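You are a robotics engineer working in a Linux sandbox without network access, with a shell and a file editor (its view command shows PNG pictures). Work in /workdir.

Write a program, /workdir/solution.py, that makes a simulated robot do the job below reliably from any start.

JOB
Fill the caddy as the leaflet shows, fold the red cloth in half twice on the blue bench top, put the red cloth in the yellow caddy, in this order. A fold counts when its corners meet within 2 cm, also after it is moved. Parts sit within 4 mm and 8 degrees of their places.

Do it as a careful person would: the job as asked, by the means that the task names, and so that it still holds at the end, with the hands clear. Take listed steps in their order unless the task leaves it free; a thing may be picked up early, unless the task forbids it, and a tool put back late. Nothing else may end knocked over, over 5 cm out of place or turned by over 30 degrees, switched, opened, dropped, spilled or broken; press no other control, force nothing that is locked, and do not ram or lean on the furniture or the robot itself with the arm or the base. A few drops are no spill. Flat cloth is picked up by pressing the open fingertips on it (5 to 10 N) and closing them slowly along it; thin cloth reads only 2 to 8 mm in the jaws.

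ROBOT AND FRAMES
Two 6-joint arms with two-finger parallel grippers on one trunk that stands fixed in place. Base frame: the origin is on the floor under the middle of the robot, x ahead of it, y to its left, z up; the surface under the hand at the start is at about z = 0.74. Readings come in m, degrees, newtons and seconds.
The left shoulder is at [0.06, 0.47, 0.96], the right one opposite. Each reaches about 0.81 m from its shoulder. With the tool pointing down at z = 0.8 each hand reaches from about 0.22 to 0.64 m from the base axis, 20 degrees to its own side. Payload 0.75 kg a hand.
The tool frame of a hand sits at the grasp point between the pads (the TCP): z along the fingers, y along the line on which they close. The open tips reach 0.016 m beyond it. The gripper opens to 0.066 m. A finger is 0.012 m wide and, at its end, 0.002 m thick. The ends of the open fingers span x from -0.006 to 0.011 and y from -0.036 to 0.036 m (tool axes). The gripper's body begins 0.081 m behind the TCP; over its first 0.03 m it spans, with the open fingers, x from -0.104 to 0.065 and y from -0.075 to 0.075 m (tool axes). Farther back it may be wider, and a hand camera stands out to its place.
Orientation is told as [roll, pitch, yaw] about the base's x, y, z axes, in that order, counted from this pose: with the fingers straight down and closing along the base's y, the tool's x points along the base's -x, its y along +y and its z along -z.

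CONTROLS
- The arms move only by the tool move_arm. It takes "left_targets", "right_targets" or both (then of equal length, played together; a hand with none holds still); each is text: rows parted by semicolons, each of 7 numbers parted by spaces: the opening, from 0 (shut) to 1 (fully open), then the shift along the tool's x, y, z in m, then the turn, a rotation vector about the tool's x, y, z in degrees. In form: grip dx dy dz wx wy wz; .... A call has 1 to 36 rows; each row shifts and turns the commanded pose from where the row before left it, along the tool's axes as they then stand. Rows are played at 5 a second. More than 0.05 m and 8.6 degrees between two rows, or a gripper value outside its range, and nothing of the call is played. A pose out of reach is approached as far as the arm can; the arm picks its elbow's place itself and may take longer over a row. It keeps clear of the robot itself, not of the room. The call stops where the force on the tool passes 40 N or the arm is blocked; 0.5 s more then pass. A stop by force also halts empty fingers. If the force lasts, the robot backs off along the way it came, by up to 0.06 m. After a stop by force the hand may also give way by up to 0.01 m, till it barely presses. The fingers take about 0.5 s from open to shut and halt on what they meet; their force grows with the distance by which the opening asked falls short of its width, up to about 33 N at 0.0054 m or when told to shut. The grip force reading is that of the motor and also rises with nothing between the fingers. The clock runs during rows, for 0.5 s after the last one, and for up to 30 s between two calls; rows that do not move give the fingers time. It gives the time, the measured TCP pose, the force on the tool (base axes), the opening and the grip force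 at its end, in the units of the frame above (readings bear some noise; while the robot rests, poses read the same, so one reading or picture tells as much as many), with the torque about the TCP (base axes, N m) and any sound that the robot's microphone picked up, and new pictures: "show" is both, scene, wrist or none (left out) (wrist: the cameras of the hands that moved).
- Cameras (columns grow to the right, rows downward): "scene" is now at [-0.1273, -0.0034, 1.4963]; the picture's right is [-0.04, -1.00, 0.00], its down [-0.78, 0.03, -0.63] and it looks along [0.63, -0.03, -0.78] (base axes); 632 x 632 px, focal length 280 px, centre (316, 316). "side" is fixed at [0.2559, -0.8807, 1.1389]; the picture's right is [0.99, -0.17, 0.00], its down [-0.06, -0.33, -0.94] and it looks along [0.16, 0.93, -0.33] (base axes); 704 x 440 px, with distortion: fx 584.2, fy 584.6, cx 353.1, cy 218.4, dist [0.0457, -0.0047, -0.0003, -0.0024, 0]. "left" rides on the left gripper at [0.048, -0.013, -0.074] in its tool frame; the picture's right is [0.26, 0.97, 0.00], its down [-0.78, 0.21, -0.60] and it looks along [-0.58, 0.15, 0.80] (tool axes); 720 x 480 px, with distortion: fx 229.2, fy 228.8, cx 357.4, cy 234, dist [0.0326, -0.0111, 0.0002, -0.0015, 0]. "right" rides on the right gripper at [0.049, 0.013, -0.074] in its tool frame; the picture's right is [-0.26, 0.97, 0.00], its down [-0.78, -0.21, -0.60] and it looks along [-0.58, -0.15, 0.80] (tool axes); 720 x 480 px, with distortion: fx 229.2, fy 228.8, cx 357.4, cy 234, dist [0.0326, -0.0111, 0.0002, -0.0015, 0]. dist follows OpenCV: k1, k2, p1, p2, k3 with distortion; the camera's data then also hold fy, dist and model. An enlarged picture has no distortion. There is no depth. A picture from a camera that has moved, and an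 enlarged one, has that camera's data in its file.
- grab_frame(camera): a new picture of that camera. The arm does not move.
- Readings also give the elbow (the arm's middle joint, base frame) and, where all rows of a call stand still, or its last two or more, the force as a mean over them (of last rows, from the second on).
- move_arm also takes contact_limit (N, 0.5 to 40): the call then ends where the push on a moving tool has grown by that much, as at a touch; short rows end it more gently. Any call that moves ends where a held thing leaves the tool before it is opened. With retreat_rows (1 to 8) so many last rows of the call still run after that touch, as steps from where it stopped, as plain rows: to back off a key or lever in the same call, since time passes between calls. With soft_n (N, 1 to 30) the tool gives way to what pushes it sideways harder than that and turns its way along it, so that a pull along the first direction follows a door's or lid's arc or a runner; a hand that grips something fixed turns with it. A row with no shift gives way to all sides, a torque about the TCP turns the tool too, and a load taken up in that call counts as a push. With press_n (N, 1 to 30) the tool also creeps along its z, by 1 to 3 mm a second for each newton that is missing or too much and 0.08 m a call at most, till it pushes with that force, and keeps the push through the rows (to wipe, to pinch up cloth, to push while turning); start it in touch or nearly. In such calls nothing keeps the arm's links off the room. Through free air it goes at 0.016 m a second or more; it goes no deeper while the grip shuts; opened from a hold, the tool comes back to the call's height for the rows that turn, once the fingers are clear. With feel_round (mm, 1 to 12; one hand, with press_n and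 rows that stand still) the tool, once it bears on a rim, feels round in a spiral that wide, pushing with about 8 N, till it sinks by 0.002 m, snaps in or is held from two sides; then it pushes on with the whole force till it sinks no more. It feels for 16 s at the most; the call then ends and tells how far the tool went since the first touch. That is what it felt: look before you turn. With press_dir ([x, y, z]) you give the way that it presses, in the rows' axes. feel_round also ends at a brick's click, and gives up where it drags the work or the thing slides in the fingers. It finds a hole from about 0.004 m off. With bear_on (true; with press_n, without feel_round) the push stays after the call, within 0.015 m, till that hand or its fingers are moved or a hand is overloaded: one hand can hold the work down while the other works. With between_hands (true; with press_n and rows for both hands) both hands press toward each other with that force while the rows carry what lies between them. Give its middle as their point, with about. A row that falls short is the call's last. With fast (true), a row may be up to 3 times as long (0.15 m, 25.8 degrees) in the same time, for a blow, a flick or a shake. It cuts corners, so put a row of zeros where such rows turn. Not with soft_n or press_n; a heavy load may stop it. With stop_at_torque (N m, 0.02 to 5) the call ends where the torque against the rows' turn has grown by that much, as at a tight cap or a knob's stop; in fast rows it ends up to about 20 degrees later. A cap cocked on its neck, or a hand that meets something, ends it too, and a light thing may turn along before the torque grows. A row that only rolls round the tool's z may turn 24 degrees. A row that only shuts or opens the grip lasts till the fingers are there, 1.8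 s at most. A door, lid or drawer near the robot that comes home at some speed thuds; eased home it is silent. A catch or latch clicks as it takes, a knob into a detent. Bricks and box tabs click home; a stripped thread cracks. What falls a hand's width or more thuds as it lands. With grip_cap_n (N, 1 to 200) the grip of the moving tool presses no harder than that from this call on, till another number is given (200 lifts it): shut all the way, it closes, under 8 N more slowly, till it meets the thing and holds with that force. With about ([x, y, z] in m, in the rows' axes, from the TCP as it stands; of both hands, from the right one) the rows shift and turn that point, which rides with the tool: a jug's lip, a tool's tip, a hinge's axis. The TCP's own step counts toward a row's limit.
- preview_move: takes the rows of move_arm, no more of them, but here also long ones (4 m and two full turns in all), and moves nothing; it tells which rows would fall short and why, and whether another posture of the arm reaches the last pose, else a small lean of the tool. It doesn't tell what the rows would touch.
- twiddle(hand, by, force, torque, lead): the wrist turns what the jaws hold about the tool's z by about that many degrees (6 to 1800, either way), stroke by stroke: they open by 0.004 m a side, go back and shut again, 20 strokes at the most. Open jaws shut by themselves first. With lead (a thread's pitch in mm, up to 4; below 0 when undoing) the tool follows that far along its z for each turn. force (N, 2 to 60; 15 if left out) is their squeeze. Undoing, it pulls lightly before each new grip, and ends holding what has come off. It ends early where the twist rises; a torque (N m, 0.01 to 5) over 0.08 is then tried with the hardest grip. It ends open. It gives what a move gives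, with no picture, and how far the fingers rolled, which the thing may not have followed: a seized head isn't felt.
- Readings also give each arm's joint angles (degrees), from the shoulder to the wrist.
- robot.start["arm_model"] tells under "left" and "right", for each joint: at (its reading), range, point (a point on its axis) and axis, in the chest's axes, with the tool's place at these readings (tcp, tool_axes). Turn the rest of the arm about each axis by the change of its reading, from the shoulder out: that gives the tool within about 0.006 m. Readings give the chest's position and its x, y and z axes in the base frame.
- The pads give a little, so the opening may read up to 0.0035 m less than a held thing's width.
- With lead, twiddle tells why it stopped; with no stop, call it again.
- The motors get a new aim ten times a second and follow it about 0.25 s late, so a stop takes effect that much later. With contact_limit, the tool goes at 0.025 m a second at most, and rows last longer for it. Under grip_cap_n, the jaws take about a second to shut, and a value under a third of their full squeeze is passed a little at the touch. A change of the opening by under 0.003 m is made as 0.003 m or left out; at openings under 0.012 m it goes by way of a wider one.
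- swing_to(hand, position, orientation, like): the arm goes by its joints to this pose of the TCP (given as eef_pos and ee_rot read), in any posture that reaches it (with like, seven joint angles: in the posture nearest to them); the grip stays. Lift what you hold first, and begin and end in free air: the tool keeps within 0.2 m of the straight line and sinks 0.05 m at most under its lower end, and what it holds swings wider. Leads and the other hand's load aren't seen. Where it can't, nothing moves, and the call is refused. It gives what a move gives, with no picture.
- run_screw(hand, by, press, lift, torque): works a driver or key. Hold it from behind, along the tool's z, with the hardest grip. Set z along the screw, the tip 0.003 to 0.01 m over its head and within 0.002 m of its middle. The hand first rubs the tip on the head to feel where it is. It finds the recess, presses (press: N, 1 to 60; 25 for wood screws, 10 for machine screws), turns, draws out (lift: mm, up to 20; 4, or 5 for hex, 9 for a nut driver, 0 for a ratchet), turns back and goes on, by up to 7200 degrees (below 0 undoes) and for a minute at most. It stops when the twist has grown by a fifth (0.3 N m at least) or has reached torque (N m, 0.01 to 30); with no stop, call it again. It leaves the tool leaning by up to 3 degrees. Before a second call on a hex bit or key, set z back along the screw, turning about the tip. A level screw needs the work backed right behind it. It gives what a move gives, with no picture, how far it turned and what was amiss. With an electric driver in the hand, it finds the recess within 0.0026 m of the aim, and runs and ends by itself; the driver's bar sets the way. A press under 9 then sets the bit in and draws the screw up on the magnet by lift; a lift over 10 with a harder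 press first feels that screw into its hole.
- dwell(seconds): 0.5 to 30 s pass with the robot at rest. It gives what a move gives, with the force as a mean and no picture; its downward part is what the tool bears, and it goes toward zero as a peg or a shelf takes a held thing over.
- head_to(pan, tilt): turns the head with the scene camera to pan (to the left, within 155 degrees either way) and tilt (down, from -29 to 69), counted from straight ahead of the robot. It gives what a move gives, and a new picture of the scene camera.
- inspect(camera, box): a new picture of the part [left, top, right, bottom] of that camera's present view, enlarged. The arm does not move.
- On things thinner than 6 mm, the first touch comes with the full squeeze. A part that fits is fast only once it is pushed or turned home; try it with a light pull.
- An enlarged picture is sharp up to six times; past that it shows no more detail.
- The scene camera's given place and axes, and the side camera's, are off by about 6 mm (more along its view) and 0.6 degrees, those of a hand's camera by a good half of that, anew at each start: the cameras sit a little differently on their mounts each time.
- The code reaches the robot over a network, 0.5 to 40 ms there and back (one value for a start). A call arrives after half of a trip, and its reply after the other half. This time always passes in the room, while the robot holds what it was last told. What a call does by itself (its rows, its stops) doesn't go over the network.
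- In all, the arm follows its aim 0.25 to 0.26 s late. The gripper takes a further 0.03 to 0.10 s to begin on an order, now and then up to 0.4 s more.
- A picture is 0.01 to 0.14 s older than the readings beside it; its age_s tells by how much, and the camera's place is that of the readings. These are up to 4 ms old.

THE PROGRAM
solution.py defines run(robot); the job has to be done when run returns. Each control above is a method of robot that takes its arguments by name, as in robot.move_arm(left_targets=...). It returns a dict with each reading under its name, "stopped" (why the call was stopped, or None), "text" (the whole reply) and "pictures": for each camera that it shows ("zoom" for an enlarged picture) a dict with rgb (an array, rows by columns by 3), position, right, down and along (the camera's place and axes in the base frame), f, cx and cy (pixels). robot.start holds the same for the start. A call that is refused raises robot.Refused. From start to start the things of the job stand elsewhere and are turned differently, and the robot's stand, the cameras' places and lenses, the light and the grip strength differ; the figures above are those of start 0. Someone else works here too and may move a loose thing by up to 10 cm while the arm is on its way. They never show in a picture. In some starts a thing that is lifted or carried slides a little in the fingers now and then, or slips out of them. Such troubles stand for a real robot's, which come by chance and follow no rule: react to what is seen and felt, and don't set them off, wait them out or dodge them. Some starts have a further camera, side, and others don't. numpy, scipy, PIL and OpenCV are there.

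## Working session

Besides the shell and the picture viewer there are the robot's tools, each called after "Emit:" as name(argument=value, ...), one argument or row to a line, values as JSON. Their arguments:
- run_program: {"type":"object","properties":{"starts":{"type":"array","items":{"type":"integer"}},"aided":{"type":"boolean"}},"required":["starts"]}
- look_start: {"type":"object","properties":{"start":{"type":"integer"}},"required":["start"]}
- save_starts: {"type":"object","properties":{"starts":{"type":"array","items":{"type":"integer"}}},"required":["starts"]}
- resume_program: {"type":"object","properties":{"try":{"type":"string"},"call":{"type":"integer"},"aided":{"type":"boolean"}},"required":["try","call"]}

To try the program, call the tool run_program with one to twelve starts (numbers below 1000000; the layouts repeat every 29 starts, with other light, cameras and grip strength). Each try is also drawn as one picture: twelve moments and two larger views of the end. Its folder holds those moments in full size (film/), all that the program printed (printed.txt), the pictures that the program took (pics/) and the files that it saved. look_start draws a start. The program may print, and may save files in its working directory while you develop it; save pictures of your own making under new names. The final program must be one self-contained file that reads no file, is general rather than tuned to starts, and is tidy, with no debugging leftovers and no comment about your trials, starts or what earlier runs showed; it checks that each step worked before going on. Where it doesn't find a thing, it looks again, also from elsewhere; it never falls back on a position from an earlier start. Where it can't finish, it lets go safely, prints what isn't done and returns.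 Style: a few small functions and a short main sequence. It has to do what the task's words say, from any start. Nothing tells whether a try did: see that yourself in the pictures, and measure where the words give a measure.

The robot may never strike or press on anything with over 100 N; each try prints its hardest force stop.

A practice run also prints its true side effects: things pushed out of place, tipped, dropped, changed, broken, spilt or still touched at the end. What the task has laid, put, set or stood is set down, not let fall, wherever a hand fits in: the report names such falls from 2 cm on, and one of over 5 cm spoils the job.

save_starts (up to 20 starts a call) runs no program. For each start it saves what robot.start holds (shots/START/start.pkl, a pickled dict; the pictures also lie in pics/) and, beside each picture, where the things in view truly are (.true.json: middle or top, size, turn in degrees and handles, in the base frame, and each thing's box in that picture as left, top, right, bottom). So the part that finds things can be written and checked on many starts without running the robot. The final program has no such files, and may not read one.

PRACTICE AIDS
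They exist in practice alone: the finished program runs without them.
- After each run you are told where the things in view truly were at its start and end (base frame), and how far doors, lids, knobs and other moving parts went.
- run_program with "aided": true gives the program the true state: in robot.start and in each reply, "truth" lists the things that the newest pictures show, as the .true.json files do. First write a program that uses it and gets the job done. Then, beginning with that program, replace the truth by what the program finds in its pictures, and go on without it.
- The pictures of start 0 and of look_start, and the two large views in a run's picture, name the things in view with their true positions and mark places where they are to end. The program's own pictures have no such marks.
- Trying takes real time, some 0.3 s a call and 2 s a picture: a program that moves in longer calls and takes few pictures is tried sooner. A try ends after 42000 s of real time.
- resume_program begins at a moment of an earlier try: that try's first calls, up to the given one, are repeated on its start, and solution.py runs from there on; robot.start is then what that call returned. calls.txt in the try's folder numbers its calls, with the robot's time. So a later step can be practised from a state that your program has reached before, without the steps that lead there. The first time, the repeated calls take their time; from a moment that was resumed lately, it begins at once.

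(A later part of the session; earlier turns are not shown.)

```bash
cd /workdir && cat src/b_item.py src/d_fill.py
```

```text
# ---------------------------------------------------------------- the parts

Part = collections.namedtuple("Part", "name cap body height radius shoulder cap_radius cap_foot grip label")
BOTTLE = (0.085, 0.0177, 0.06, 0.0135, 0.07, 0.087, 0.053)
PEN = (0.125, 0.0067, 0.1, 0.0077, 0.1, 0.114, None)
PARTS = [*(Part(colour, colour, "white", *BOTTLE) for colour in ("purple", "blue", "green", "red")),
         Part("spirit", "black", "black", 0.089, 0.0124, 0.062, 0.0095, 0.072, 0.089, 0.038),
         Part("thermometer", "orange", "grey", *PEN), Part("marker", "black", "black", *PEN)]

PALETTE = [                         # how things show, in shade and in gloss
    ("bench", 130, 155, 180), ("bench", 158, 176, 200), ("white", 215, 215, 215), ("grey", 115, 120, 132),
    ("black", 55, 52, 56), ("black", 85, 84, 90), ("yellow", 200, 175, 50), ("yellow", 235, 225, 150),
    ("yellow", 160, 130, 30), ("orange", 225, 135, 50), ("orange", 230, 160, 95), ("purple", 170, 88, 208),
    ("blue", 70, 125, 215), ("blue", 105, 155, 230), ("green", 80, 187, 117), ("red", 217, 86, 85),
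    ("red", 225, 135, 133)]


def colours(view):
    """For each pixel, the name of the nearest colour of the palette; the bench sets the white balance."""
    def tone(rgb):
        return np.log(np.asarray(rgb) + 12) @ [[1.6, 0, 0.15], [-1.6, 1, 0.15], [0, -1, 0.15]]

    ahead = view.on_plane(np.indices(view.rgb.shape[:2])[::-1].transpose(1, 2, 0), BENCH)[..., 0]
    bench = view.rgb[(view.rgb[..., 2] > 1.1 * view.rgb[..., 0] + 5) & (ahead > 0.25) & (ahead < 0.85)]
    gains = PALETTE[0][1:] / np.median(bench, 0) if len(bench) else np.ones(3)
    tones = tone(view.rgb * np.sqrt(gains * gains.mean()))
    return np.array([name for name, *_ in PALETTE])[np.argmin([norm(tones - tone(rgb), axis=2) for _, *rgb in PALETTE], 0)]


def coverage(view, mask, poses, heights, widths):
    """For each pose of a part, the share of points at these heights and sideways offsets that fall on the mask."""
    feet, axes = poses[:, None, :3, 3], poses[:, None, :3, 2]
    sides = unit(np.cross(axes, feet - view.pose[:3, 3]))
    height, width = np.array(list(itertools.product(heights, widths))).T[..., None]
    return np.nan_to_num(sample(mask.astype(np.float32), view.pixel(feet + axes * height + sides * width))).mean(1)


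def likeness(view, masks, part, poses):
    """For each pose, how well the colours on and round the part's cap and body fit, from 0 to 1."""
    def share(which, heights, widths):
        return coverage(view, masks[which], poses, heights, widths)

    cap, body = np.linspace(part.cap_foot, part.height, 4), np.linspace(part.height - 0.08, part.cap_foot - 0.025, 5)
    inside, outside = np.array([-0.7, 0, 0.7]), np.array([-1, 1])
    return (share(0, cap, inside * part.cap_radius) * (0.4 + 0.6 * share(1, body, inside * part.radius))
            * (1 - share(0, cap, outside * (part.cap_radius + 0.004)))
            * (1 - share(0, [part.height + 1.5 * part.cap_radius + 0.004], inside * part.cap_radius) / 2)
            * (1 - share(1, body, outside * (part.radius + 0.004))))


def find_part(view, part):
    """The likeliest poses of a part that stands or lies in a picture, best first."""
    tones = colours(view)
    masks, found = (tones == part.cap, tones == part.body), []
    pixels = np.argwhere(masks[0][::2, ::2])[:, ::-1] * 2
    for axes in [np.eye(3)] + [turn(UP * yaw) @ turn([0, np.pi / 2, 0]) for yaw in rad(np.arange(0, 360, 10))]:
        reach = axes[:, 2] * (part.cap_foot + part.height) / 2
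        feet = view.on_plane(pixels, BENCH + 0.002 + max(reach[2], part.radius)) - reach
        feet = feet[(feet[:, 0] > 0.17) & (feet[:, 0] < 0.8)][:30000]
        if len(feet):
            poses = np.tile(frame(axes), (len(feet), 1, 1))
            poses[:, :3, 3] = feet
            scores = likeness(view, masks, part, poses) * (1 if axes[2, 2] > 0.5 else 0.5)
            for _ in range(3):
                found.append((scores.max(), poses[scores.argmax()]))
                scores = scores * (norm(feet - feet[scores.argmax()], axis=1) > 0.03)
    return [(score, pose) for score, pose in sorted(found, key=lambda fit: -fit[0])[:4] if score > 0.15]


def part_edges(part, eye):
    """Short edges on a part's outline and under its cap, seen from a point; all in the part's frame."""
    facing, edges = heading(eye), []
    for radius, low, high in ((part.radius, 0.001, part.shoulder), (part.cap_radius, part.cap_foot, part.height - 0.001)):
        half = np.arccos(min(radius / norm(eye[:2]), 1))
        for side, z in itertools.product((-half, half), np.arange(low + 0.002, high - 0.002, 0.002)):
            edges.append([along(facing + side) * radius + UP * (z + end) for end in (0, 0.0005)])
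        rims = [(low, eye[2] > 0 or low > 0.001)] + [(high, eye[2] < high)] * (low > 0.001)
        for z, near in rims:
            for angle in np.linspace(-half, half, 20) if near else np.linspace(half, 2 * np.pi - half, 28):
                edges.append([along(facing + angle + end) * radius + UP * z for end in (-0.02, 0.02)])
    return np.transpose(edges, (1, 0, 2))


def contrast(before, after):
    """Over 1 where two colours differ clearly."""
    return norm(before - after, axis=-1) / (0.0125 * (before + after).mean(-1) + 2)


def fit_part(view, part, pose, spread):
    """A part's pose (origin at its foot) fitted to a picture, and the share of its edges that were met.

    The spread bounds the shift of its top and its lean from the given pose.
    """
    edges = part_edges(part, apply(inv(pose), view.pose[:3, 3])) - UP * part.height
    smooth, blurred = (cv2.GaussianBlur(view.rgb, (0, 0), sigma) for sigma in (1, 2.5))
    steps = np.random.default_rng(0).uniform(-1, 1, (3000, 6)) * np.r_[spread, 0]
    tops = pose @ frame(origin=UP * part.height) @ np.array([nudge(step) for step in steps])
    middle, normal = middles(view.pixel(apply_each(tops, edges[:, ::2])))
    scores = np.nansum(np.minimum(contrast(sample(blurred, middle + 2 * normal), sample(blurred, middle - 2 * normal)), 6), 1)

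    def strength(pixels):
        rows = sample(smooth, pixels)
        return np.log2(1 + contrast(rows[:, :-4], rows[:, 4:]))

    fits = []
    for top in tops[np.argsort(-scores)[:6]]:
        x, _, met = fit_edges(lambda x: view.pixel(apply(top @ nudge(np.r_[x, 0]), edges)), strength,
                              np.array(spread) / 2, (10, 6, 4, 3, 3))
        fits.append((top @ nudge(np.r_[x, 0]) @ frame(origin=-UP * part.height), met.mean()))
    return max(fits, key=lambda fit: fit[1])


def label_heading(view, part, foot):
    """The way that a standing bottle's label faces, or None if it is hidden."""
    angles = heading(view.pose[:3, 3] - foot) + rad(np.arange(-70, 71))
    ring = foot + np.array([along(angle) for angle in angles]) * part.radius
    rows = UP * np.linspace(-0.0025, 0.0025, 6)[:, None, None]
    band, plain = (sample(view.rgb.min(2), view.pixel(ring + rows + UP * z)) for z in (part.label, 0.0635))
    printed = np.nan_to_num(np.abs(band - plain.mean(0)).max(0))
    level = max(0.5 * np.percentile(printed, 92), 30)
    ways = angles[70] + rad(np.arange(-135, 136))
    scores = (np.abs(ways[:, None] - angles) <= rad(65)) @ np.clip(printed / level - 1, -0.5, 0.5)
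    return ways[scores > scores.max() - 0.01].mean() if scores.max() > 6 else None
# ---------------------------------------------------------------- filling the caddy

CARRY = 0.135                       # how far a part is lifted to pass over the others


def corners_round(part, pose, margin):
    reach = part.radius + margin
    return apply(pose, list(itertools.product((-reach, reach), (-reach, reach), (-0.01, part.height + 0.005))))


def seat(caddy, part):
    """A part's pose in its hole; its x is the way that the label faces."""
    return caddy @ frame(turn(UP * -np.pi / 2), (*HOLES[part.name][:2], FLOOR))


def grasp(part, foot, yaw, tilt):
    return tool_pose(foot + UP * part.grip, yaw, tilt)


def work_area(cell):
    y = cell.caddy[1, 3]
    return np.array(list(itertools.product((0.2, 0.7), (y - 0.36, y + 0.5), (BENCH, BENCH + 0.12))))


def overview(cell):
    """A scene picture of the work area; if the caddy has been moved, it is found anew."""
    for arm in cell.arms:
        arm.park()
    view, corners = cell.scene(work_area(cell)), caddy_corners(cell.caddy)
    eye, _, met = fit_caddy(view, cell.caddy, (0.003, 0.005))
    keep('over',view,cell.right,PARTS[0],T=dict(TRUTH),G=getattr(cell,'G',None)) #DEV
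    print('over',met.sum(),np.abs(view.pixel(corners, eye) - view.pixel(corners)).max().round(1)) #DEV
    if met.sum() < 80 or np.abs(view.pixel(corners, eye) - view.pixel(corners)).max() > 3:
        survey(cell)
        view = cell.scene(work_area(cell))
    return view


def seated(cell, part):
    """Whether a part's cap shows where it belongs."""
    goal = seat(cell.caddy, part)
    view = cell.scene(corners_round(part, goal, 0.03))
    cover = coverage(view, colours(view) == part.cap, goal[None],
                     np.linspace(part.cap_foot + 0.003, part.height, 5), np.linspace(-0.6, 0.6, 5) * part.cap_radius)
    print('seated',part.name,cover,err(cell,part,goal)) #DEV
    return cover[0] > 0.3


def lookouts(cell, view):
    """Pictures to search in, each with its camera: the scene's, then the hands' from above."""
    yield view, cell.scene
    for arm, y in ((cell.right, cell.caddy[1, 3]), (cell.left, cell.caddy[1, 3] + 0.35)):
        point = np.array([0.3, np.clip(y, arm.shoulder[1] - 0.4, arm.shoulder[1] + 0.4), 1.1])
        arm.swing(tool_pose(point, 0, rad(15)))
        yield arm.look(work_area(cell)), arm.look
        arm.park()


def locate(cell, view, part):
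    """A part's pose, and whether the way that its label faces is known."""
    for view, camera in lookouts(cell, view):
        for score, pose in find_part(view, part):
            close = camera(corners_round(part, pose, 0.03))
            standing = pose[2, 2] > 0.5
            pose, share = fit_part(close, part, pose, (0.012, 0.012, 0.003, 0.003, 0.003) if standing else
                                   (0.008, 0.008, 0.012, 0.1, 0.1))
            keep('cand',close,cell.right,part,fit=pose,G=getattr(cell,'G',None)) #DEV
            print('cand',part.name,round(score,2),round(share,2),standing,pose[:3,3]) #DEV
            if share > 0.47 and not standing:
                raise Trouble(f"the {part.name} is lying")
            if share > 0.47:
                way = label_heading(close, part, pose[:3, 3]) if part.label else 0
                hidden = heading(pose[:3, 3] - close.pose[:3, 3])
                return frame(turn(UP * (hidden if way is None else way)), pose[:3, 3]), way is not None
    raise Trouble(f"the {part.name} isn't in view")


def awkwardness(arm, part, foot, yaw, tilt):
    """How awkward it is to hold a standing part in this way; inf if the arm can't."""
    pose = grasp(part, foot, yaw, tilt)
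    swerve, stretch = np.arccos(np.cos(yaw - arm.bearing(foot))), arm.stretch(shifted(pose, UP * 0.04))
    if swerve > rad(160) - 2 * tilt * (tilt > rad(20)) or stretch > STRETCH:
        return np.inf
    to_eye = unit(((pose @ arm.mount)[:3, 3] - foot)[:2])
    ways = [(seat(arm.cell.caddy, other)[:3, 3] - foot)[:2] for other in PARTS[:PARTS.index(part)]]
    hidden = any(norm(way) < 0.055 and unit(way) @ to_eye > 0.7 for way in ways)
    return tilt + swerve * (0.05 + tilt) + 10 * max(0, stretch - 0.555) + hidden * (0.1 if part.label else 1)


def plan(arm, part, pose, goal, tilts, slack):
    """The least awkward way to take a part and set it down within `slack` of the goal's turn:
    (awkwardness, tilt, yaw to take, yaw to set down)."""
    yaws, spin = rad(np.arange(0, 360, 10)), heading(goal[:, 0]) - heading(pose[:, 0])
    amiss = np.where(np.cos(yaws[:, None] - yaws) < np.cos(slack) - 1e-6, np.inf, 0)
    ways = []
    for tilt in rad(tilts):
        taking, setting = (np.array([awkwardness(arm, part, at[:3, 3], yaw + more, tilt) for yaw in yaws])
                           for at, more in ((pose, 0), (goal, spin)))
        costs = taking[:, None] + setting + amiss
        i, j = np.unravel_index(costs.argmin(), costs.shape)
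        ways.append((costs[i, j], tilt, yaws[i], yaws[j] + spin))
    return min(ways)


def free_spots(cell, view):
    """Points of the bench and of the caddy's bay with nothing near them."""
    tones = colours(view)
    bench = np.array(list(itertools.product(np.arange(0.28, 0.56, 0.02), np.arange(-0.7, 0.3, 0.02), [BENCH])))
    bay = apply(cell.caddy, list(itertools.product((-0.09, -0.06, -0.03), (-0.08, -0.04, 0, 0.04, 0.08), [FLOOR])))
    round_them = [along(angle) * reach for angle in rad(np.arange(0, 360, 20)) for reach in (0.01, 0.022, 0.034)]
    return np.concatenate([spots[sample(np.float32(tones == colour), view.pixel(spots[:, None] + round_them)).min(1) > 0.5]
                           for spots, colour in ((bench, "bench"), (bay, "yellow"))])


def choose_move(cell, spots, part, pose, known):
    """Arm, goal and way: into the hole if that can be done, else to a better place on the bench."""
    goal, foot = seat(cell.caddy, part), pose[:3, 3]
    for arm in (cell.right, cell.left) * known:
        way = plan(arm, part, pose, goal, range(0, 31, 5), 0 if part.label else np.pi)
        if way[0] < np.inf and (arm is cell.right or arm.stretch(grasp(part, goal[:3, 3], way[3], way[1])) < 0.56):
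            return arm, goal, way
    top = UP * (part.grip + 0.04)
    arm = min(cell.arms, key=lambda arm: arm.least_tilt(foot + top) + (arm is cell.left) * 0.1)
    leans = np.array([(max(arm.least_tilt(at + top) for at in (foot, spot)), cell.right.least_tilt(spot + top)) for spot in spots])
    costs = leans.sum(1) + np.abs(norm(spots - cell.right.shoulder, axis=1) - 0.47) + 0.2 * norm(spots - foot, axis=1)
    for i in np.argsort(costs)[:np.isfinite(costs).sum()]:
        goal = frame(turn(UP * heading(cell.lenses["scene"].told[:3, 3] - spots[i])), spots[i])
        way = plan(arm, part, pose, goal, np.degrees(leans[i, 0]) + np.arange(0, 7, 2), np.pi if known else 1)
        if way[0] < np.inf:
            return arm, goal, way
    raise Trouble(f"no arm can move the {part.name}")


def take(arm, part, pose, yaw, tilt):
    """Grip a standing part by its cap and lift it."""
    hover = grasp(part, pose[:3, 3], yaw, tilt) @ frame(origin=(0, 0, -0.055))
    arm.swing(arm.raised(hover, 0.06))
    arm.grip = 2 * part.cap_radius / 0.066 + 0.33
    arm.move(hover)
    view = arm.look(corners_round(part, pose, 0.025))
    seen, share = fit_part(view, part, pose, (0.015, 0.015, 0.009, 0.02, 0.02))
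    keep('take',view,arm,part,fit=seen,guess=pose) #DEV
    print('take',part.name,arm.side,round(share,2),(gap(pose,seen)*U).round(1)) #DEV
    if share < 0.45:
        raise Trouble(f"the {part.name} is no longer there")
    goal = grasp(part, seen[:3, 3] + (seen[:3, 2] - UP) * part.grip, yaw, tilt)
    arm.move(goal @ frame(origin=(0, 0, -0.012)), step=0.02)
    arm.settle(goal, 0.0025, 3)
    arm.jaws(0, 0, grip_cap_n=25)
    say(arm,'shut',goal) #DEV
    if not 2 * part.cap_radius - 0.005 < arm.reading("finger_gap") < 2 * part.radius + 0.004:
        raise Trouble(f"the fingers missed the {part.name}")
    hand = arm.hand()
    arm.held = inv(hand) @ frame(pose[:3, :3], seen[:3, 3])
    arm.move(shifted(hand, UP * 0.034), arm.raised(hand, CARRY), step=0.015)


def sight_held(arm, part, sightings, points=()):
    """Measure how the part lies in the fingers, in a picture that also holds the points.
    Reflections and edges behind it can mislead, so the sighting nearest to the others counts."""
    hand = arm.hand()
    view = arm.look([*corners_round(part, hand @ arm.held, 0.02), *points])
    pose, share = fit_part(view, part, hand @ arm.held, (0.004, 0.004, 0.004, 0.03, 0.03))
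    slid, more = fit_part(view, part, hand @ arm.held, (0.008, 0.008, 0.015, 0.25, 0.25))
    print('held',round(share,2),round(more,2),(twist(inv(hand@arm.held)@pose)*U).round(1),(twist(inv(hand@arm.held)@slid)*U).round(1),'foot',(apply(inv(hand),pose[:3,3])*1e3).round(1)) #DEV
    keep('held',view,arm,part,fit=pose,guess=hand@arm.held) #DEV
    if max(share, more) < 0.45:
        raise Trouble(f"the {part.name} isn't seen in the fingers")
    if more > share + 0.12:
        sightings.clear()
        pose = slid
    sightings.insert(0, inv(hand) @ pose)
    arm.held = min(sightings, key=lambda held: sum(norm((held - other)[:3, 3]) for other in sightings))
    return view


def sight_hole(arm, part, sightings):
    """Look at the held part over the caddy. Gives its seat, as the arm would go to it."""
    caddy = arm.cell.caddy
    view = sight_held(arm, part, sightings, corners_round(part, seat(caddy, part), 0.04)[::2] + UP * RIM)
    eye, _, met = fit_caddy(view, caddy)
    print('hole',met.sum(),(gap(view.pose,eye)*U).round(1)) #DEV
    if met.sum() < 40:
        raise Trouble(f"the hole for the {part.name} isn't in sight")
    return seat(view.pose @ inv(eye) @ caddy, part)


def upright(arm, goal, yaw):
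    """The tool's pose, at about that yaw, that stands the held part on the goal."""
    pose = goal @ inv(arm.held)
    return goal @ frame(turn(UP * (yaw + np.pi / 2 - heading(pose[:, 1])))) @ inv(arm.held)


def lower(arm, goal, mouth):
    """Lower the held part's foot to the goal, or till it meets something; it is brought dead on line
    at the height of the hole's mouth. Gives the height that is left."""
    lagging, foot = 0, (arm.hand() @ arm.held)[:3, 3]
    for _ in range(40):
        miss, height = goal[:3, 3] - foot, foot[2] - goal[2, 3]
        if height < 0.001 or lagging > 0.0045:
            break
        inside = height < mouth - 0.005
        off_line = 0 < height - mouth < 0.005 and norm(miss[:2]) > 0.0006 and lagging < 0.002
        drop = min(height, 0.005) if inside else 0 if off_line else 0.002
        due = foot + arm.creep(arm.held[:3, 3], np.r_[miss[:2] * (0 if inside else 0.8), -drop])
        foot = (arm.hand() @ arm.held)[:3, 3]
        lagging = max(0, 0.9 * lagging + foot[2] - due[2])
        print('  low',((foot-goal[:3,3])*1e3).round(1),drop,round(lagging*1e3,1),arm.reading('force')) #DEV
    return foot[2] - goal[2, 3]


def let_go(arm):
    """Open a little and withdraw."""
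    arm.jaws(*(np.linspace(0.003, 0.011, 3) + min(arm.reading("finger_gap"), 0.055)) / 0.066)
    arm.held, hand = None, arm.hand()
    arm.move(arm.raised(hand, 0.035), arm.raised(hand, 0.09), step=0.015)


def insert(arm, part, yaw):
    """Put the held part into its hole."""
    goal, mouth = seat(arm.cell.caddy, part), RIM - FLOOR
    arm.carry(arm.raised(upright(arm, goal, yaw), CARRY))
    for attempt in range(4):
        sightings = [arm.held]
        for height in (0.055, 0.035 - 0.004 * attempt, 0.012):
            arm.move(arm.raised(upright(arm, goal, yaw), mouth + height), step=0.015)
            goal = sight_hole(arm, part, sightings)
        left = lower(arm, goal, mouth)
        print('left',part.name,round(left*1e3,1)) #DEV
        if left < 0.012:
            return let_go(arm)
        arm.move(arm.raised(arm.hand(), 0.03), step=0.01)
    raise Trouble(f"the {part.name} doesn't go into its hole")


def stand(arm, part, goal, yaw):
    """Stand the held part on the bench."""
    arm.carry(arm.raised(upright(arm, goal, yaw), CARRY))
    sightings = [arm.held]
    for height in (0.05, 0.025):
        arm.move(arm.raised(upright(arm, goal, yaw), height), step=0.015)
        with contextlib.suppress(Trouble):
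            sight_held(arm, part, sightings)
    arm.move(shifted(upright(arm, goal, yaw), UP * 0.014), step=0.015)
    lower(arm, shifted(goal, UP * -0.02), -1)
    let_go(arm)


def recover(arm, part, spots):
    """After a mishap: stand what the hand still holds on a free spot, and withdraw."""
    hand = arm.hand()
    if arm.held is None or arm.reading("finger_gap") < 0.008:
        return let_go(arm)
    arm.move(arm.raised(hand, 0.034), arm.raised(hand, 0.08), step=0.015)
    for spot in sorted(spots, key=lambda spot: norm(spot - hand[:3, 3])):
        if arm.reaches(shifted(upright(arm, frame(origin=spot), arm.bearing(spot)), UP * 0.04)):
            return stand(arm, part, frame(origin=spot), arm.bearing(spot))
    raise Trouble(f"there is no place to put the {part.name} down")


def stow(cell, part):
    """Bring a part into its hole, by way of the bench where it has to be turned or handed over."""
    view = overview(cell)
    for _ in range(7):
        spots, (pose, known) = free_spots(cell, view), locate(cell, view, part)
        print('loc',part.name,pose[:3,3],known,err(cell,part,pose)) #DEV
        arm, goal, (_, tilt, yaw, end_yaw) = choose_move(cell, spots, part, pose, known)
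        print('plan',arm.side,goal[:3,3],np.degrees([tilt,yaw,end_yaw]).round()) #DEV
        direct = np.allclose(goal, seat(cell.caddy, part))
        try:
            take(arm, part, pose, yaw, tilt)
            insert(arm, part, end_yaw) if direct else stand(arm, part, goal, end_yaw)
        except Trouble as trouble:
            print(f"{trouble}; trying again")
            recover(arm, part, spots)
        view = overview(cell)
        if direct and seated(cell, part):
            return
    raise Trouble(f"the {part.name} isn't in its hole")


def fill(cell):
    for part in PARTS:
        stow(cell, part)
```

```bash
cd /workdir && cat src/e_haul.py src/x_dev.py src/x_cloth.py
```

```text
# ---------------------------------------------------------------- sliding the caddy

def tip_pose(point, yaw, tilt=0.0, roll=0.0):
    """The tool's pose with its fingertips at a point, rolled about the level line along `yaw`."""
    return frame(turn(along(yaw) * roll) @ tool_pose(point, yaw, tilt)[:3, :3], point) @ inv(TIP)


WALL_GRIPS = [tip_pose((x, y, 0.012 + 0.008 * abs(np.sin(tilt))), yaw, tilt)    # in the caddy's frame; none leans over the parts
              for x, y, yaws, tilts in [(-0.128, y, (90, -90), (0, 15, 30)) for y in (-0.07, 0, 0.07)]
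              + [(x, y, (0,), (0, 15, 30)) for x in (-0.085, -0.04) for y in (-0.122, 0.122)]
              + [(-0.075, y, (180,), (0,)) for y in (-0.122, 0.122)]
              for yaw in rad(yaws) for tilt in rad(tilts)]


def stretch_of(arm, grip, path):
    """For how many of the caddy's poses the arm can keep a grip, and how easily."""
    hands = [caddy @ grip for caddy in path]
    spins = np.unwrap([(heading(hand[:, 1]) - arm.bearing(hand[:3, 3]) + np.pi / 2) % (2 * np.pi) - np.pi for hand in hands])
    fine = [0.25 < arm.stretch(hand) < 0.575 and abs(spin) < rad(150) and min(hand[0, 3], apply(hand, [0, 0, -0.1])[0]) > 0.29
            for hand, spin in zip(hands, spins)]
    return (fine + [False]).index(False), -grip[2, 2] + 0.5 * -grip[0, 3]


def haul(cell, stops):
    """Slide the caddy by its wall through some poses, with as few new grips as may be."""
    arm = cell.right
    for _ in range(6):
        path = [cell.caddy]
        for stop in stops:
            count = 1 + int(norm(gap(path[-1], stop) / np.repeat([0.02, rad(6)], 3)))
            path += [blend(path[-1], stop, (i + 1) / count) for i in range(count)]
        grip = max(WALL_GRIPS, key=lambda grip: stretch_of(arm, grip, path))
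        path = path[:stretch_of(arm, grip, path)[0]]
        print('haul',len(path),grip[:3,3],np.degrees([heading(grip[:,1])-np.pi/2,np.arccos(-grip[2,2])]).round()) #DEV
        hand = cell.caddy @ grip
        arm.swing(arm.raised(hand, 0.16))
        arm.jaws(0.33)
        arm.sight()
        arm.move(arm.raised(hand, 0.04))
        arm.settle(shifted(hand, UP * 0.025), 0.003)
        arm.move(hand, step=0.01)
        arm.jaws(0, 0, grip_cap_n=200)
        say(arm,'wall',hand) #DEV
        for part in np.array_split(np.arange(1,len(path)),3): #DEV
            arm.move(*(path[i] @ grip for i in part)); say(arm,'hauled',path[part[-1]]@grip); cell.scene(work_area(cell)); caddy_truth(cell,path[part[-1]]) #DEV
        arm.jaws(0.2, 0.3)
        arm.move(arm.raised(arm.hand(), 0.04), arm.raised(arm.hand(), 0.14), step=0.02)
        survey(cell); caddy_truth(cell,cell.caddy)
        stops = [stop for stop in stops[:-1] if not any(np.allclose(stop, pose) for pose in path)] + stops[-1:]
        if norm(gap(cell.caddy, stops[-1]) / np.repeat([0.02, rad(10)], 3)) < 1:
            return
    raise Trouble("the caddy doesn't slide to its place")


def caddy_truth(cell,pose): #DEV
    t=TRUTH['yellow caddyT']; T=cell.G@frame(turn(UP*rad(t['yaw'])),(*t['top'][:2],BENCH))@frame(origin=(.028,0,0)) #DEV
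    print('caddy',t['top'],t['yaw'],(gap(pose,T)*U).round(1),[(p.name[:2],np.r_[err(cell,p,seat(T,p))[0][:2],err(cell,p,seat(T,p))[1]].round().astype(int).tolist()) for p in PARTS[:6]]) #DEV
def flat(x,y,yaw): return frame(turn(UP*rad(yaw)),(x,y,BENCH)) #DEV
def haul_test(cell): #DEV
    survey(cell); home=cell.caddy; caddy_truth(cell,home) #DEV
    haul(cell,[flat(.41,-.35,12),flat(.41,-.35,100),flat(.41,-.35,178),flat(.5,-.35,178)]) #DEV
    haul(cell,[flat(.41,-.35,178),flat(.41,-.35,90),flat(.41,-.35,0),flat(.42,-.1,0)]) #DEV
import pickle
np.set_printoptions(precision=3,suppress=True,linewidth=170)
TRUTH={}
import builtins
_log=open('log.txt','w')
def print(*a): builtins.print(*a,file=_log,flush=True)
_call=Cell.call
def _note(r):
    for t in r.get('truth') or []: TRUTH[t['name']+('T' if 'top' in t else '')]=t
def _spy(self,control,**a):
    r=_call(self,control,**a); _note(r)
    if r.get('stopped'): print('STOP',r['time_s'],r['stopped'])
    extra=[l for l in r['text'].split('\n') if not l.startswith(('left_','right_','time_s','chest','head pan','truth','left joints','right joints','stopped','stops so')) and l.strip()]
    if extra and control in ('move_arm','swing_to'): print('TEXT',r.get('time_s'),' | '.join(extra)[:260])
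    return r
Cell.call=_spy
U=np.repeat([1e3,57.3],3)
TAB=np.array([[0.455, -0.2, 0.384, 0.258], [0.51, -0.227, 0.398, 0.266], [0.509, -0.284, 0.399, 0.239], [0.534, -0.249, 0.385, 0.236], [0.44, -0.045, 0.404, 0.432], [0.511, -0.257, 0.401, 0.272], [0.56, -0.494, 0.455, 0.02], [0.455, -0.35, 0.384, 0.06], [0.557, -0.21, 0.459, 0.298], [0.496, -0.358, 0.41, 0.104], [0.455, -0.2, 0.41, 0.204], [0.471, -0.299, 0.384, 0.208], [0.474, -0.45, 0.415, 0.072], [0.505, -0.15, 0.447, 0.284], [0.455, -0.3, 0.387, 0.146], [0.487, -0.394, 0.405, 0.165], [0.507, -0.344, 0.383, 0.118], [0.455, -0.2, 0.415, 0.232], [0.51, -0.259, 0.407, 0.264], [0.481, -0.324, 0.418, 0.088], [0.539, -0.256, 0.397, 0.171], [0.447, -0.406, 0.377, 0.079], [0.526, -0.317, 0.388, 0.114], [0.48, -0.354, 0.385, 0.134], [0.483, -0.216, 0.386, 0.219], [0.455, -0.2, 0.403, 0.221], [0.473, -0.22, 0.414, 0.266], [0.488, -0.237, 0.413, 0.227], [0.565, -0.34, 0.419, 0.154]])
def layout():
    return int(np.argmin(norm(TAB-[*TRUTH['yellow caddy']['centre'][:2],*TRUTH['red cloth']['centre'][:2]],axis=1)))
def say(arm,tag='',goal=None):
    H=arm.hand()
    print(tag,arm.side[0],'t',arm.cell.reply['time_s'],H[:3,3],'' if goal is None else (gap(goal,H)*U).round(1),'F',arm.reading('force'),'gap',arm.reading('finger_gap'),arm.reading('gripper_force'))
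def to_scene(cell):
    t=TRUTH['yellow caddy']; return cell.caddy@inv(frame(turn(UP*rad(t['yaw'])),(*t['centre'][:2],BENCH)))
def cloth(cell,tag='',pic=True):
    if not hasattr(cell,'cbox'):
        m=np.array(TRUTH['red cloth']['centre']); cell.cbox=m+np.array([[-.2,.25,0],[.2,-.25,0],[.2,.25,.12],[-.2,-.25,0]])
    if pic: cell.scene(cell.cbox)
    t=TRUTH['red cloth']; c=apply(cell.G,t['own_corners'])
    print(tag,'cloth',(c-[0,0,.74]).__mul__(1000).round().astype(int).tolist(),t['top_z'],t.get('lies_open')); return c

def guarded(f):
    def run(robot):
        try: f(robot)
        except Exception:
            import traceback; print(traceback.format_exc()[-700:])
    return run
N={'purple':'purple capped bottle','blue':'blue capped bottle','green':'green capped bottle','red':'red capped bottle','spirit':'small spirit bottle','thermometer':'thermometer case','marker':'black labelling marker'}
D=[]
def keep(tag,v,arm,part,**more):
    D.append(dict(tag=tag,k=part.name,rgb=cv2.imencode('.png',v.rgb.astype(np.uint8))[1],pose=v.pose,focal=v.focal,centre=v.centre,dist=v.dist,hand=arm.hand(),truth=dict(TRUTH.get(N[part.name],{})),caddy=arm.cell.caddy,**more))
    pickle.dump(D[-1],open('d.pkl','ab'))
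def err(cell,part,pose):
    t=TRUTH.get(N[part.name])
    if not t: return ''
    return ((apply(pose,UP*part.height/2)-apply(cell.G,t['centre']))*1e3).round(1),round((np.degrees(heading(pose[:,0])-heading(cell.G[:,0]))-t['yaw']+90+180)%360-180),t['tilt']
def again(robot):
    """pop the next queued experiment and rebuild the cell of its try"""
    import os,types
    jobs=eval(open('/workdir/queue.txt').read())
    here=np.array(robot.start['left_joint angles']); t=robot.start['time_s']
    for i,(name,kw) in enumerate(jobs):
        if not any(abs(float(l.split()[1])-t)<.11 and 'swing_to' in l for l in open(f'/workdir/runs/{name}/calls.txt') if l[0].isdigit()): continue
        try: os.close(os.open(f'/workdir/q/{i}',os.O_CREAT|os.O_EXCL)); break
        except FileExistsError: pass
    print('JOB',i,name,kw)
    cell=Cell(types.SimpleNamespace(start=pickle.load(open(f"/workdir/shots/{name.split('start')[1]}/start.pkl",'rb')))); cell.robot,cell.reply=robot,robot.start
    s=pickle.load(open(f"/workdir/runs/{kw.pop('state',name)}/state.pkl",'rb')); cell.caddy,cell.G,cell.scene_error=s['caddy'],s['G'],s['se']
    for a,e in zip(cell.arms,s['errors']): a.errors,a.doubt,a.aim,a.leaning=e; a.grip=.45
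    cell.lenses['scene']=View(cell.call('head_to',pan=0,tilt=50)['pictures']['scene'])
    return cell,kw
def at_tip(point,yaw,tilt=0): return tool_pose(point,yaw,tilt)@inv(TIP)
def fit_tilt(arm,pts,yaw,lo=0):
    return next(t for t in rad(np.arange(lo,70,2)) if all(arm.stretch(at_tip(p,yaw,t))<.58 for p in pts))
def about_tip(P,rv):
    T=P@TIP; return frame(turn(rv)@T[:3,:3],T[:3,3])@inv(TIP)
def eased(arm,P):
    axis=unit(np.cross(P[:3,2],(P@TIP)[:3,3]-arm.shoulder))
    for a in rad(np.arange(0,70)):
        Q=about_tip(P,axis*a)
        if arm.reaches(Q): return Q
    raise Trouble('out of reach')
def see(cell,tag=''):
    m=np.array(TRUTH['red cloth']['centre'])
    if not hasattr(cell,'cbox'): cell.cbox=m+np.array([[-.2,.25,0],[.2,-.25,0],[.2,.25,.12],[-.2,-.25,0]])
    o=cloth_outline(cell.scene(cell.cbox)); cloth(cell,tag,False); return o
def sight_cloth(arm,o):
    v=arm.look(); before=arm.hand()
    pose,info,met=fit_outline(v,o)
    arm.learn_eye(pose,info); print('sight',arm.side,met.sum(),len(met),(gap(before,arm.hand())*U).round(1))
def pinch(cell,poses,o,op=1.0,n=6,steps=6):
    for a,P in poses.items():
        a.swing(eased(a,shifted(P,UP*.14))); a.jaws(1)
        if o is not None: sight_cloth(a,o)
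        a.jaws(op)
        if len(poses)>1 and a is cell.left and norm((poses[cell.left]-poses[cell.right])[:3,3])<.25: a.park()
    light={}
    for a,P in list(poses.items())[::-1]:
        if norm((a.hand()-P)[:3,3])>.2: a.swing(eased(a,shifted(P,UP*.1)@frame(origin=(0,0,-.04))))
        light[a]=a.press(P,n); say(a,'press',P)
    if len(poses)==1: a.look()
    pushed={a:a.aim for a in poses}
    squeeze(cell,{a:[(pushed[a],x) for x in np.r_[np.linspace(op,0,steps+1)[1:],0,0]] for a in poses})
    for a,P in poses.items(): say(a,'shut',P); a.stopped=False
    squeeze(cell,{a:[(light[a],0)] for a in poses})
def squeeze(cell,rows):
    """play rows on, through stops for a thing that seems to leave the fingers"""
    import re
    for _ in range(8):
        try: return cell.play(rows)
        except Trouble as t:
            if 'left the tool' not in str(t): raise
            n=int(re.search(r'row (\d+)',str(t))[1])
            for a in rows: a.stopped=False
            rows={a:r[min(n-1,len(r)-1):] for a,r in rows.items()}
def line(H,way):
    a,b=[(P@TIP)[:3,3] for P in H.values()]; u=unit(np.cross(UP,a-b)); u*=np.sign(u@way)
    return frame(turn(UP*heading(u)),(a+b)/2)
def fold(cell,H,way,goal,depth,pull,tag):
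    F=line(H,way)
    rel={a:shifted(inv(F)@P,np.array([0,1,0])*np.sign((inv(F)@P@TIP)[1,3])*pull/2) for a,P in H.items()}
    drag=depth+.02; hang=depth-.015
    def at(G,x,z,roll=0): return {a:eased(a,G@nudge([x,0,z,0,roll,0])@rel[a]) for a in H}
    def go(*ps): cell.move({a:[p[a] for p in ps] for a in H},step=.02)
    top=goal@frame(origin=(-drag,0,0))
    go(at(F,0,.02),at(F,0,depth/2),*[at(blend(F,top,s),0,depth+.02) for s in (0,.25,.5,.75,1)])
    cloth(cell,tag+'up'); print([a.reading('finger_gap') for a in H])
    if tag=='2':
        for a in H: a.look()
    path=[at(goal,-drag*(1-s),h,rad(15)*s) for s,h in ((0,hang),(.2,hang-.012),(.4,hang*.72),(.6,hang*.48),(.8,hang*.25),(1,.008))]
    go(*path)
    cell.play({a:[(a.aim,.15),(a.aim,.3),(a.aim,.45)] for a in H})
    go(at(goal,.02,.028,rad(15)),at(goal,.02,.13,rad(15)))
    for a in H: a.park()
    return see(cell,tag+'done')
def fold1(cell,mid,rho,op=.7,inset=.019,pull=.008,off=0,way=1,skew=0):
    L,R=cell.arms; o=see(cell); c=corners_of(o); c[:,2]=BENCH+.001
    X=unit(c[3]+c[2]-c[0]-c[1]); Y=np.cross(UP,X); hx=heading(X)
    A=(c[1]+c[2])/2; B=(c[0]+c[3])/2; Y=unit(B-A); M=(A+B)/2-X*off; A=edge(o,M,-Y)+Y*inset; B=edge(o,M,Y)-Y*inset; A-=X*skew; B+=X*skew
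    H={L:at_tip(B,hx-np.pi/2,fit_tilt(L,[B],hx-np.pi/2,10)),R:at_tip(A,hx+np.pi/2,fit_tilt(R,[A],hx+np.pi/2,10))}
    pinch(cell,H,o,op)
    rho+=np.pi*(way<0); return fold(cell,H,X*way,frame(turn(UP*rho),np.r_[mid,BENCH+.001]+along(rho)*.075),.15,pull,'1')
def edge(o,M,u):
    v=np.cross(UP,u); s=o[(abs((o-M)@v)<.025)&((o-M)@u>0)]; return M+u*np.median((s-M)@u)
def fold2(cell,o,rho,folded,dy,tf,to,inset=.008,op=.7,pull=.004,side=-1,shift=.0):
    L,R=cell.arms
    c=apply(frame(turn(UP*rho)),corners_of(apply(frame(turn(UP*-rho)),o)))
    Y=unit(c[0]-c[1]); X=np.cross(Y,UP); M=(c[0]+c[1])/2+X*.07; M[2]=BENCH+.001
    other=L if folded is R else R
    A=edge(o,M,X)-X*.02; B=edge(o,M,-X)+X*inset; print('grips',A,B,norm(A-B))
    H={folded:at_tip(A,heading(-X)+rad(dy),rad(tf)),other:at_tip(B,heading(X),rad(to))}; print('stretch',[a.stretch(P) for a,P in H.items()])
    H={a:H[a] for a in cell.arms}
    pinch(cell,H,o,op)
    F=line(H,Y*side)
    return fold(cell,H,Y*side,F@frame(origin=(.09+shift,0,0)),.19,pull,'2')
def begin(robot,arms=(0,1)):
    cell=Cell(robot); _note(robot.start); k=layout(); survey(cell); cell.G=to_scene(cell)
    for i in arms: calibrate(cell.arms[i]); cell.arms[i].park()
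    return cell,k

def save(cell): pickle.dump(dict(errors=[(a.errors,a.doubt,a.aim,a.leaning) for a in cell.arms],caddy=cell.caddy,G=cell.G,se=cell.scene_error),open('state.pkl','wb'))
def strip(o,rho=0):
    c=apply(frame(turn(UP*rho)),corners_of(apply(frame(turn(UP*-rho)),o))); Y=unit(c[0]+c[3]-c[1]-c[2]); M=c.mean(0); M[2]=BENCH
    return M,np.cross(Y,UP),Y
def scoop_pose(a,E,out,op,roll,clear=.005):
    half=op*.033; g=E+out*(clear-half*np.cos(roll))+UP*((half+.002)*np.sin(roll))
    yaw=heading(np.cross(out,UP)); yaw+=np.pi*(np.cos(yaw-a.bearing(g))<0)
    return next(P for t in rad(np.arange(0,45,2)) for P in [about_tip(at_tip(g+UP*.008*np.sin(t),yaw,t),np.cross(UP,out)*roll)] if a.reaches(P))

def spread(c): return int(round(1e3*max(norm(a-b) for a in c for b in c)))
def scoop(cell,a,o,out_hint,op=.6,roll=5,clear=.005,n=7,side=0):
    M,X,Y=strip(o); out=max((X,-X,Y,-Y),key=lambda u:u@out_hint)
    E=edge(o,M+np.cross(UP,out)*side,out); P=scoop_pose(a,E,out,op,rad(roll),clear)
    print('scoop',a.side,E,out,'tilt',np.degrees(np.arccos(-P[2,2])).round())
    pinch(cell,{a:P},o,op,n); return P,out
def held_at(a,P,point,out,roll=0,yaw=0):
    """the scoop pose P with its tip at a point, rolled so that the wrist leads along -out*sign"""
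    T=P@TIP; lean=np.arcsin(T[:3,2]@out)
    return eased(a,frame(turn(UP*yaw)@turn(np.cross(UP,out)*(lean+roll))@T[:3,:3],point)@inv(TIP))
def let_off(a,P,way,op=.35):
    a.jaws(op/2,op); a.move(eased(a,shifted(P,way*.025+UP*.015)),eased(a,shifted(P,way*.03+UP*.12)),step=.02); a.park()
def fold2A(cell,a,o,hint,apex=.12,tail=.027,drag=0):
    M,X,Y=strip(o); out=Y*np.sign(Y@hint); far=edge(o,M,-out)
    P,out=scoop(cell,a,o,out); S=(P@TIP)[:3,3]; S[2]=BENCH
    if drag: path=[(0,.02),(0,.1),(0,drag)]
    else: path=[(0,.015),(.025,.06),(.07,apex*.9),(.13,apex),(.19,apex)]
    a.move(*[held_at(a,P,S-out*s+UP*h,out) for s,h in path],step=.02)
    o2=see(cell,'mid'); a.look(); print('gap',a.reading('finger_gap'))
    c=apply(cell.G,TRUTH['red cloth']['own_corners']); low=c[[1,2]] if hint[1]>0 else c[[0,3]]; up=c[[0,3]] if hint[1]>0 else c[[1,2]]
    tip=(a.hand()@TIP)[:3,3]; v=np.cross(UP,out); print('upper corners rel tip',(up-tip)@v*1e3,(up-tip)[:,2]*1e3)
    side=((up-tip)@v).mean(); goal=low.mean(0)-v*side+out*tail; goal[2]=BENCH
    d=goal-tip; d[2]=0; h0=tip[2]-BENCH
    path=[(.25,h0*.93,4),(.5,h0*.75,8),(.7,h0*.52,12),(.87,h0*.28,15),(1,.012,15)]
    poses=[held_at(a,P,goal-d*(1-s)+UP*h,out,-rad(r)) for s,h,r in path]
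    a.move(*poses,step=.02); a.settle(poses[-1],.003,2); say(a,'laid',poses[-1]); a.look(); cloth(cell,'laid')
    let_off(a,poses[-1],-out)
    o=see(cell,'2done'); print('SPREAD2',spread(np.array(TRUTH['red cloth']['own_corners']))); return o
def relay(cell,a,o,hint,depth,flip=False,**k):
    """scoop an edge of the packet, hang it and lay it down again"""
    P,out=scoop(cell,a,o,hint,**k); S=(P@TIP)[:3,3]; S[2]=BENCH
    a.move(*[held_at(a,P,S-out*s*depth+UP*h*depth,out) for s,h in ((0,.1),(.1,.4),(.35,.75),(.7,.98),(.85,1.15))],step=.02)
    cloth(cell,'hang'); a.look(); print('gap',a.reading('finger_gap'))
    way=-out if flip else out; end=S-out*depth if flip else S; hang=depth-.025
    poses=[held_at(a,P,end-way*depth*(1-s)+UP*h,out,rad(15)*s*(way@out)) for s,h in ((0,hang+.03),(0,hang),(.2,hang-.012),(.4,hang*.72),(.6,hang*.48),(.8,hang*.25),(1,.012))]
    a.move(*poses,step=.02); let_off(a,poses[-1],way)
    o=see(cell,'relaid'); print('SPREAD3',spread(np.array(TRUTH['red cloth']['own_corners']))); return o

def shut(cell,a,light,op,drift=np.zeros(3),steps=6):
    pushed=a.aim; rows=[(shifted(pushed,drift*s),op*(1-s)) for s in np.r_[np.linspace(0,1,steps+1)[1:],1,1]]
    for i in range(3):
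        try: cell.play({a:rows}); break
        except Trouble: a.stopped=False; a.aim=a.read(); rows=rows[-3:]
    say(a,'shut'); a.stopped=False; cell.play({a:[(shifted(light,drift),0)]})
def approach(a,P,o,op):
    a.swing(eased(a,shifted(P,UP*.14))); a.jaws(1)
    if o is not None: sight_cloth(a,o)
    a.jaws(op)
def scoop2(cell,a,o,out_hint,op=.6,roll=5,clear=.005,n=7,keep=1,side=0):
    M,X,Y=strip(o); out=max((X,-X,Y,-Y),key=lambda u:u@out_hint)
    E=edge(o,M-X*side,out); P=scoop_pose(a,E,out,op,rad(roll),clear); approach(a,P,o,op)
    light=a.press(P,n); say(a,'press',P); print('torque',a.reading('torque')); a.look(); drift=-out*op*.033*keep
    shut(cell,a,light,op,drift); a.look(); return shifted(P,drift),out
def flip(cell,a,o,hint,yaw=0,bow=0,top=.18,**k):
    P,out=scoop2(cell,a,o,hint,**k); S=(P@TIP)[:3,3]; S[2]=BENCH; v=np.cross(out,UP)
    up=[(0,.02,0),(.02,.06,.4),(.06,.1,.8),(.1,.14,1),(.13,top-.01,1),(.16,top,1)]
    a.move(*[held_at(a,P,S-out*s+UP*h+v*bow*w,out,0,rad(yaw)*w) for s,h,w in up],step=.02); a.look(); cloth(cell,'mid')
    c=apply(cell.G,TRUTH['red cloth']['own_corners']); low=c[[1,2]]
    tip=(a.hand()@TIP)[:3,3]
    goal=S-out*((S-low.mean(0))@out-.024); d=goal-tip; d[2]=0; h0=tip[2]-BENCH
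    poses=[held_at(a,P,goal-d*(1-s)+UP*max(h0*h,.012),out,-rad(r),rad(yaw)*w) for s,h,r,w in [(.25,.9,8,1),(.5,.68,15,.8),(.75,.38,15,.4),(1,0,15,0)]]
    a.move(*poses[:2],step=.02); a.look(); cloth(cell,'down'); a.move(*poses[2:],step=.02); a.look()
    let_off(a,poses[-1],-out)
    o=see(cell,'2done'); print('SPREAD2',spread(np.array(TRUTH['red cloth']['own_corners']))); return o
```

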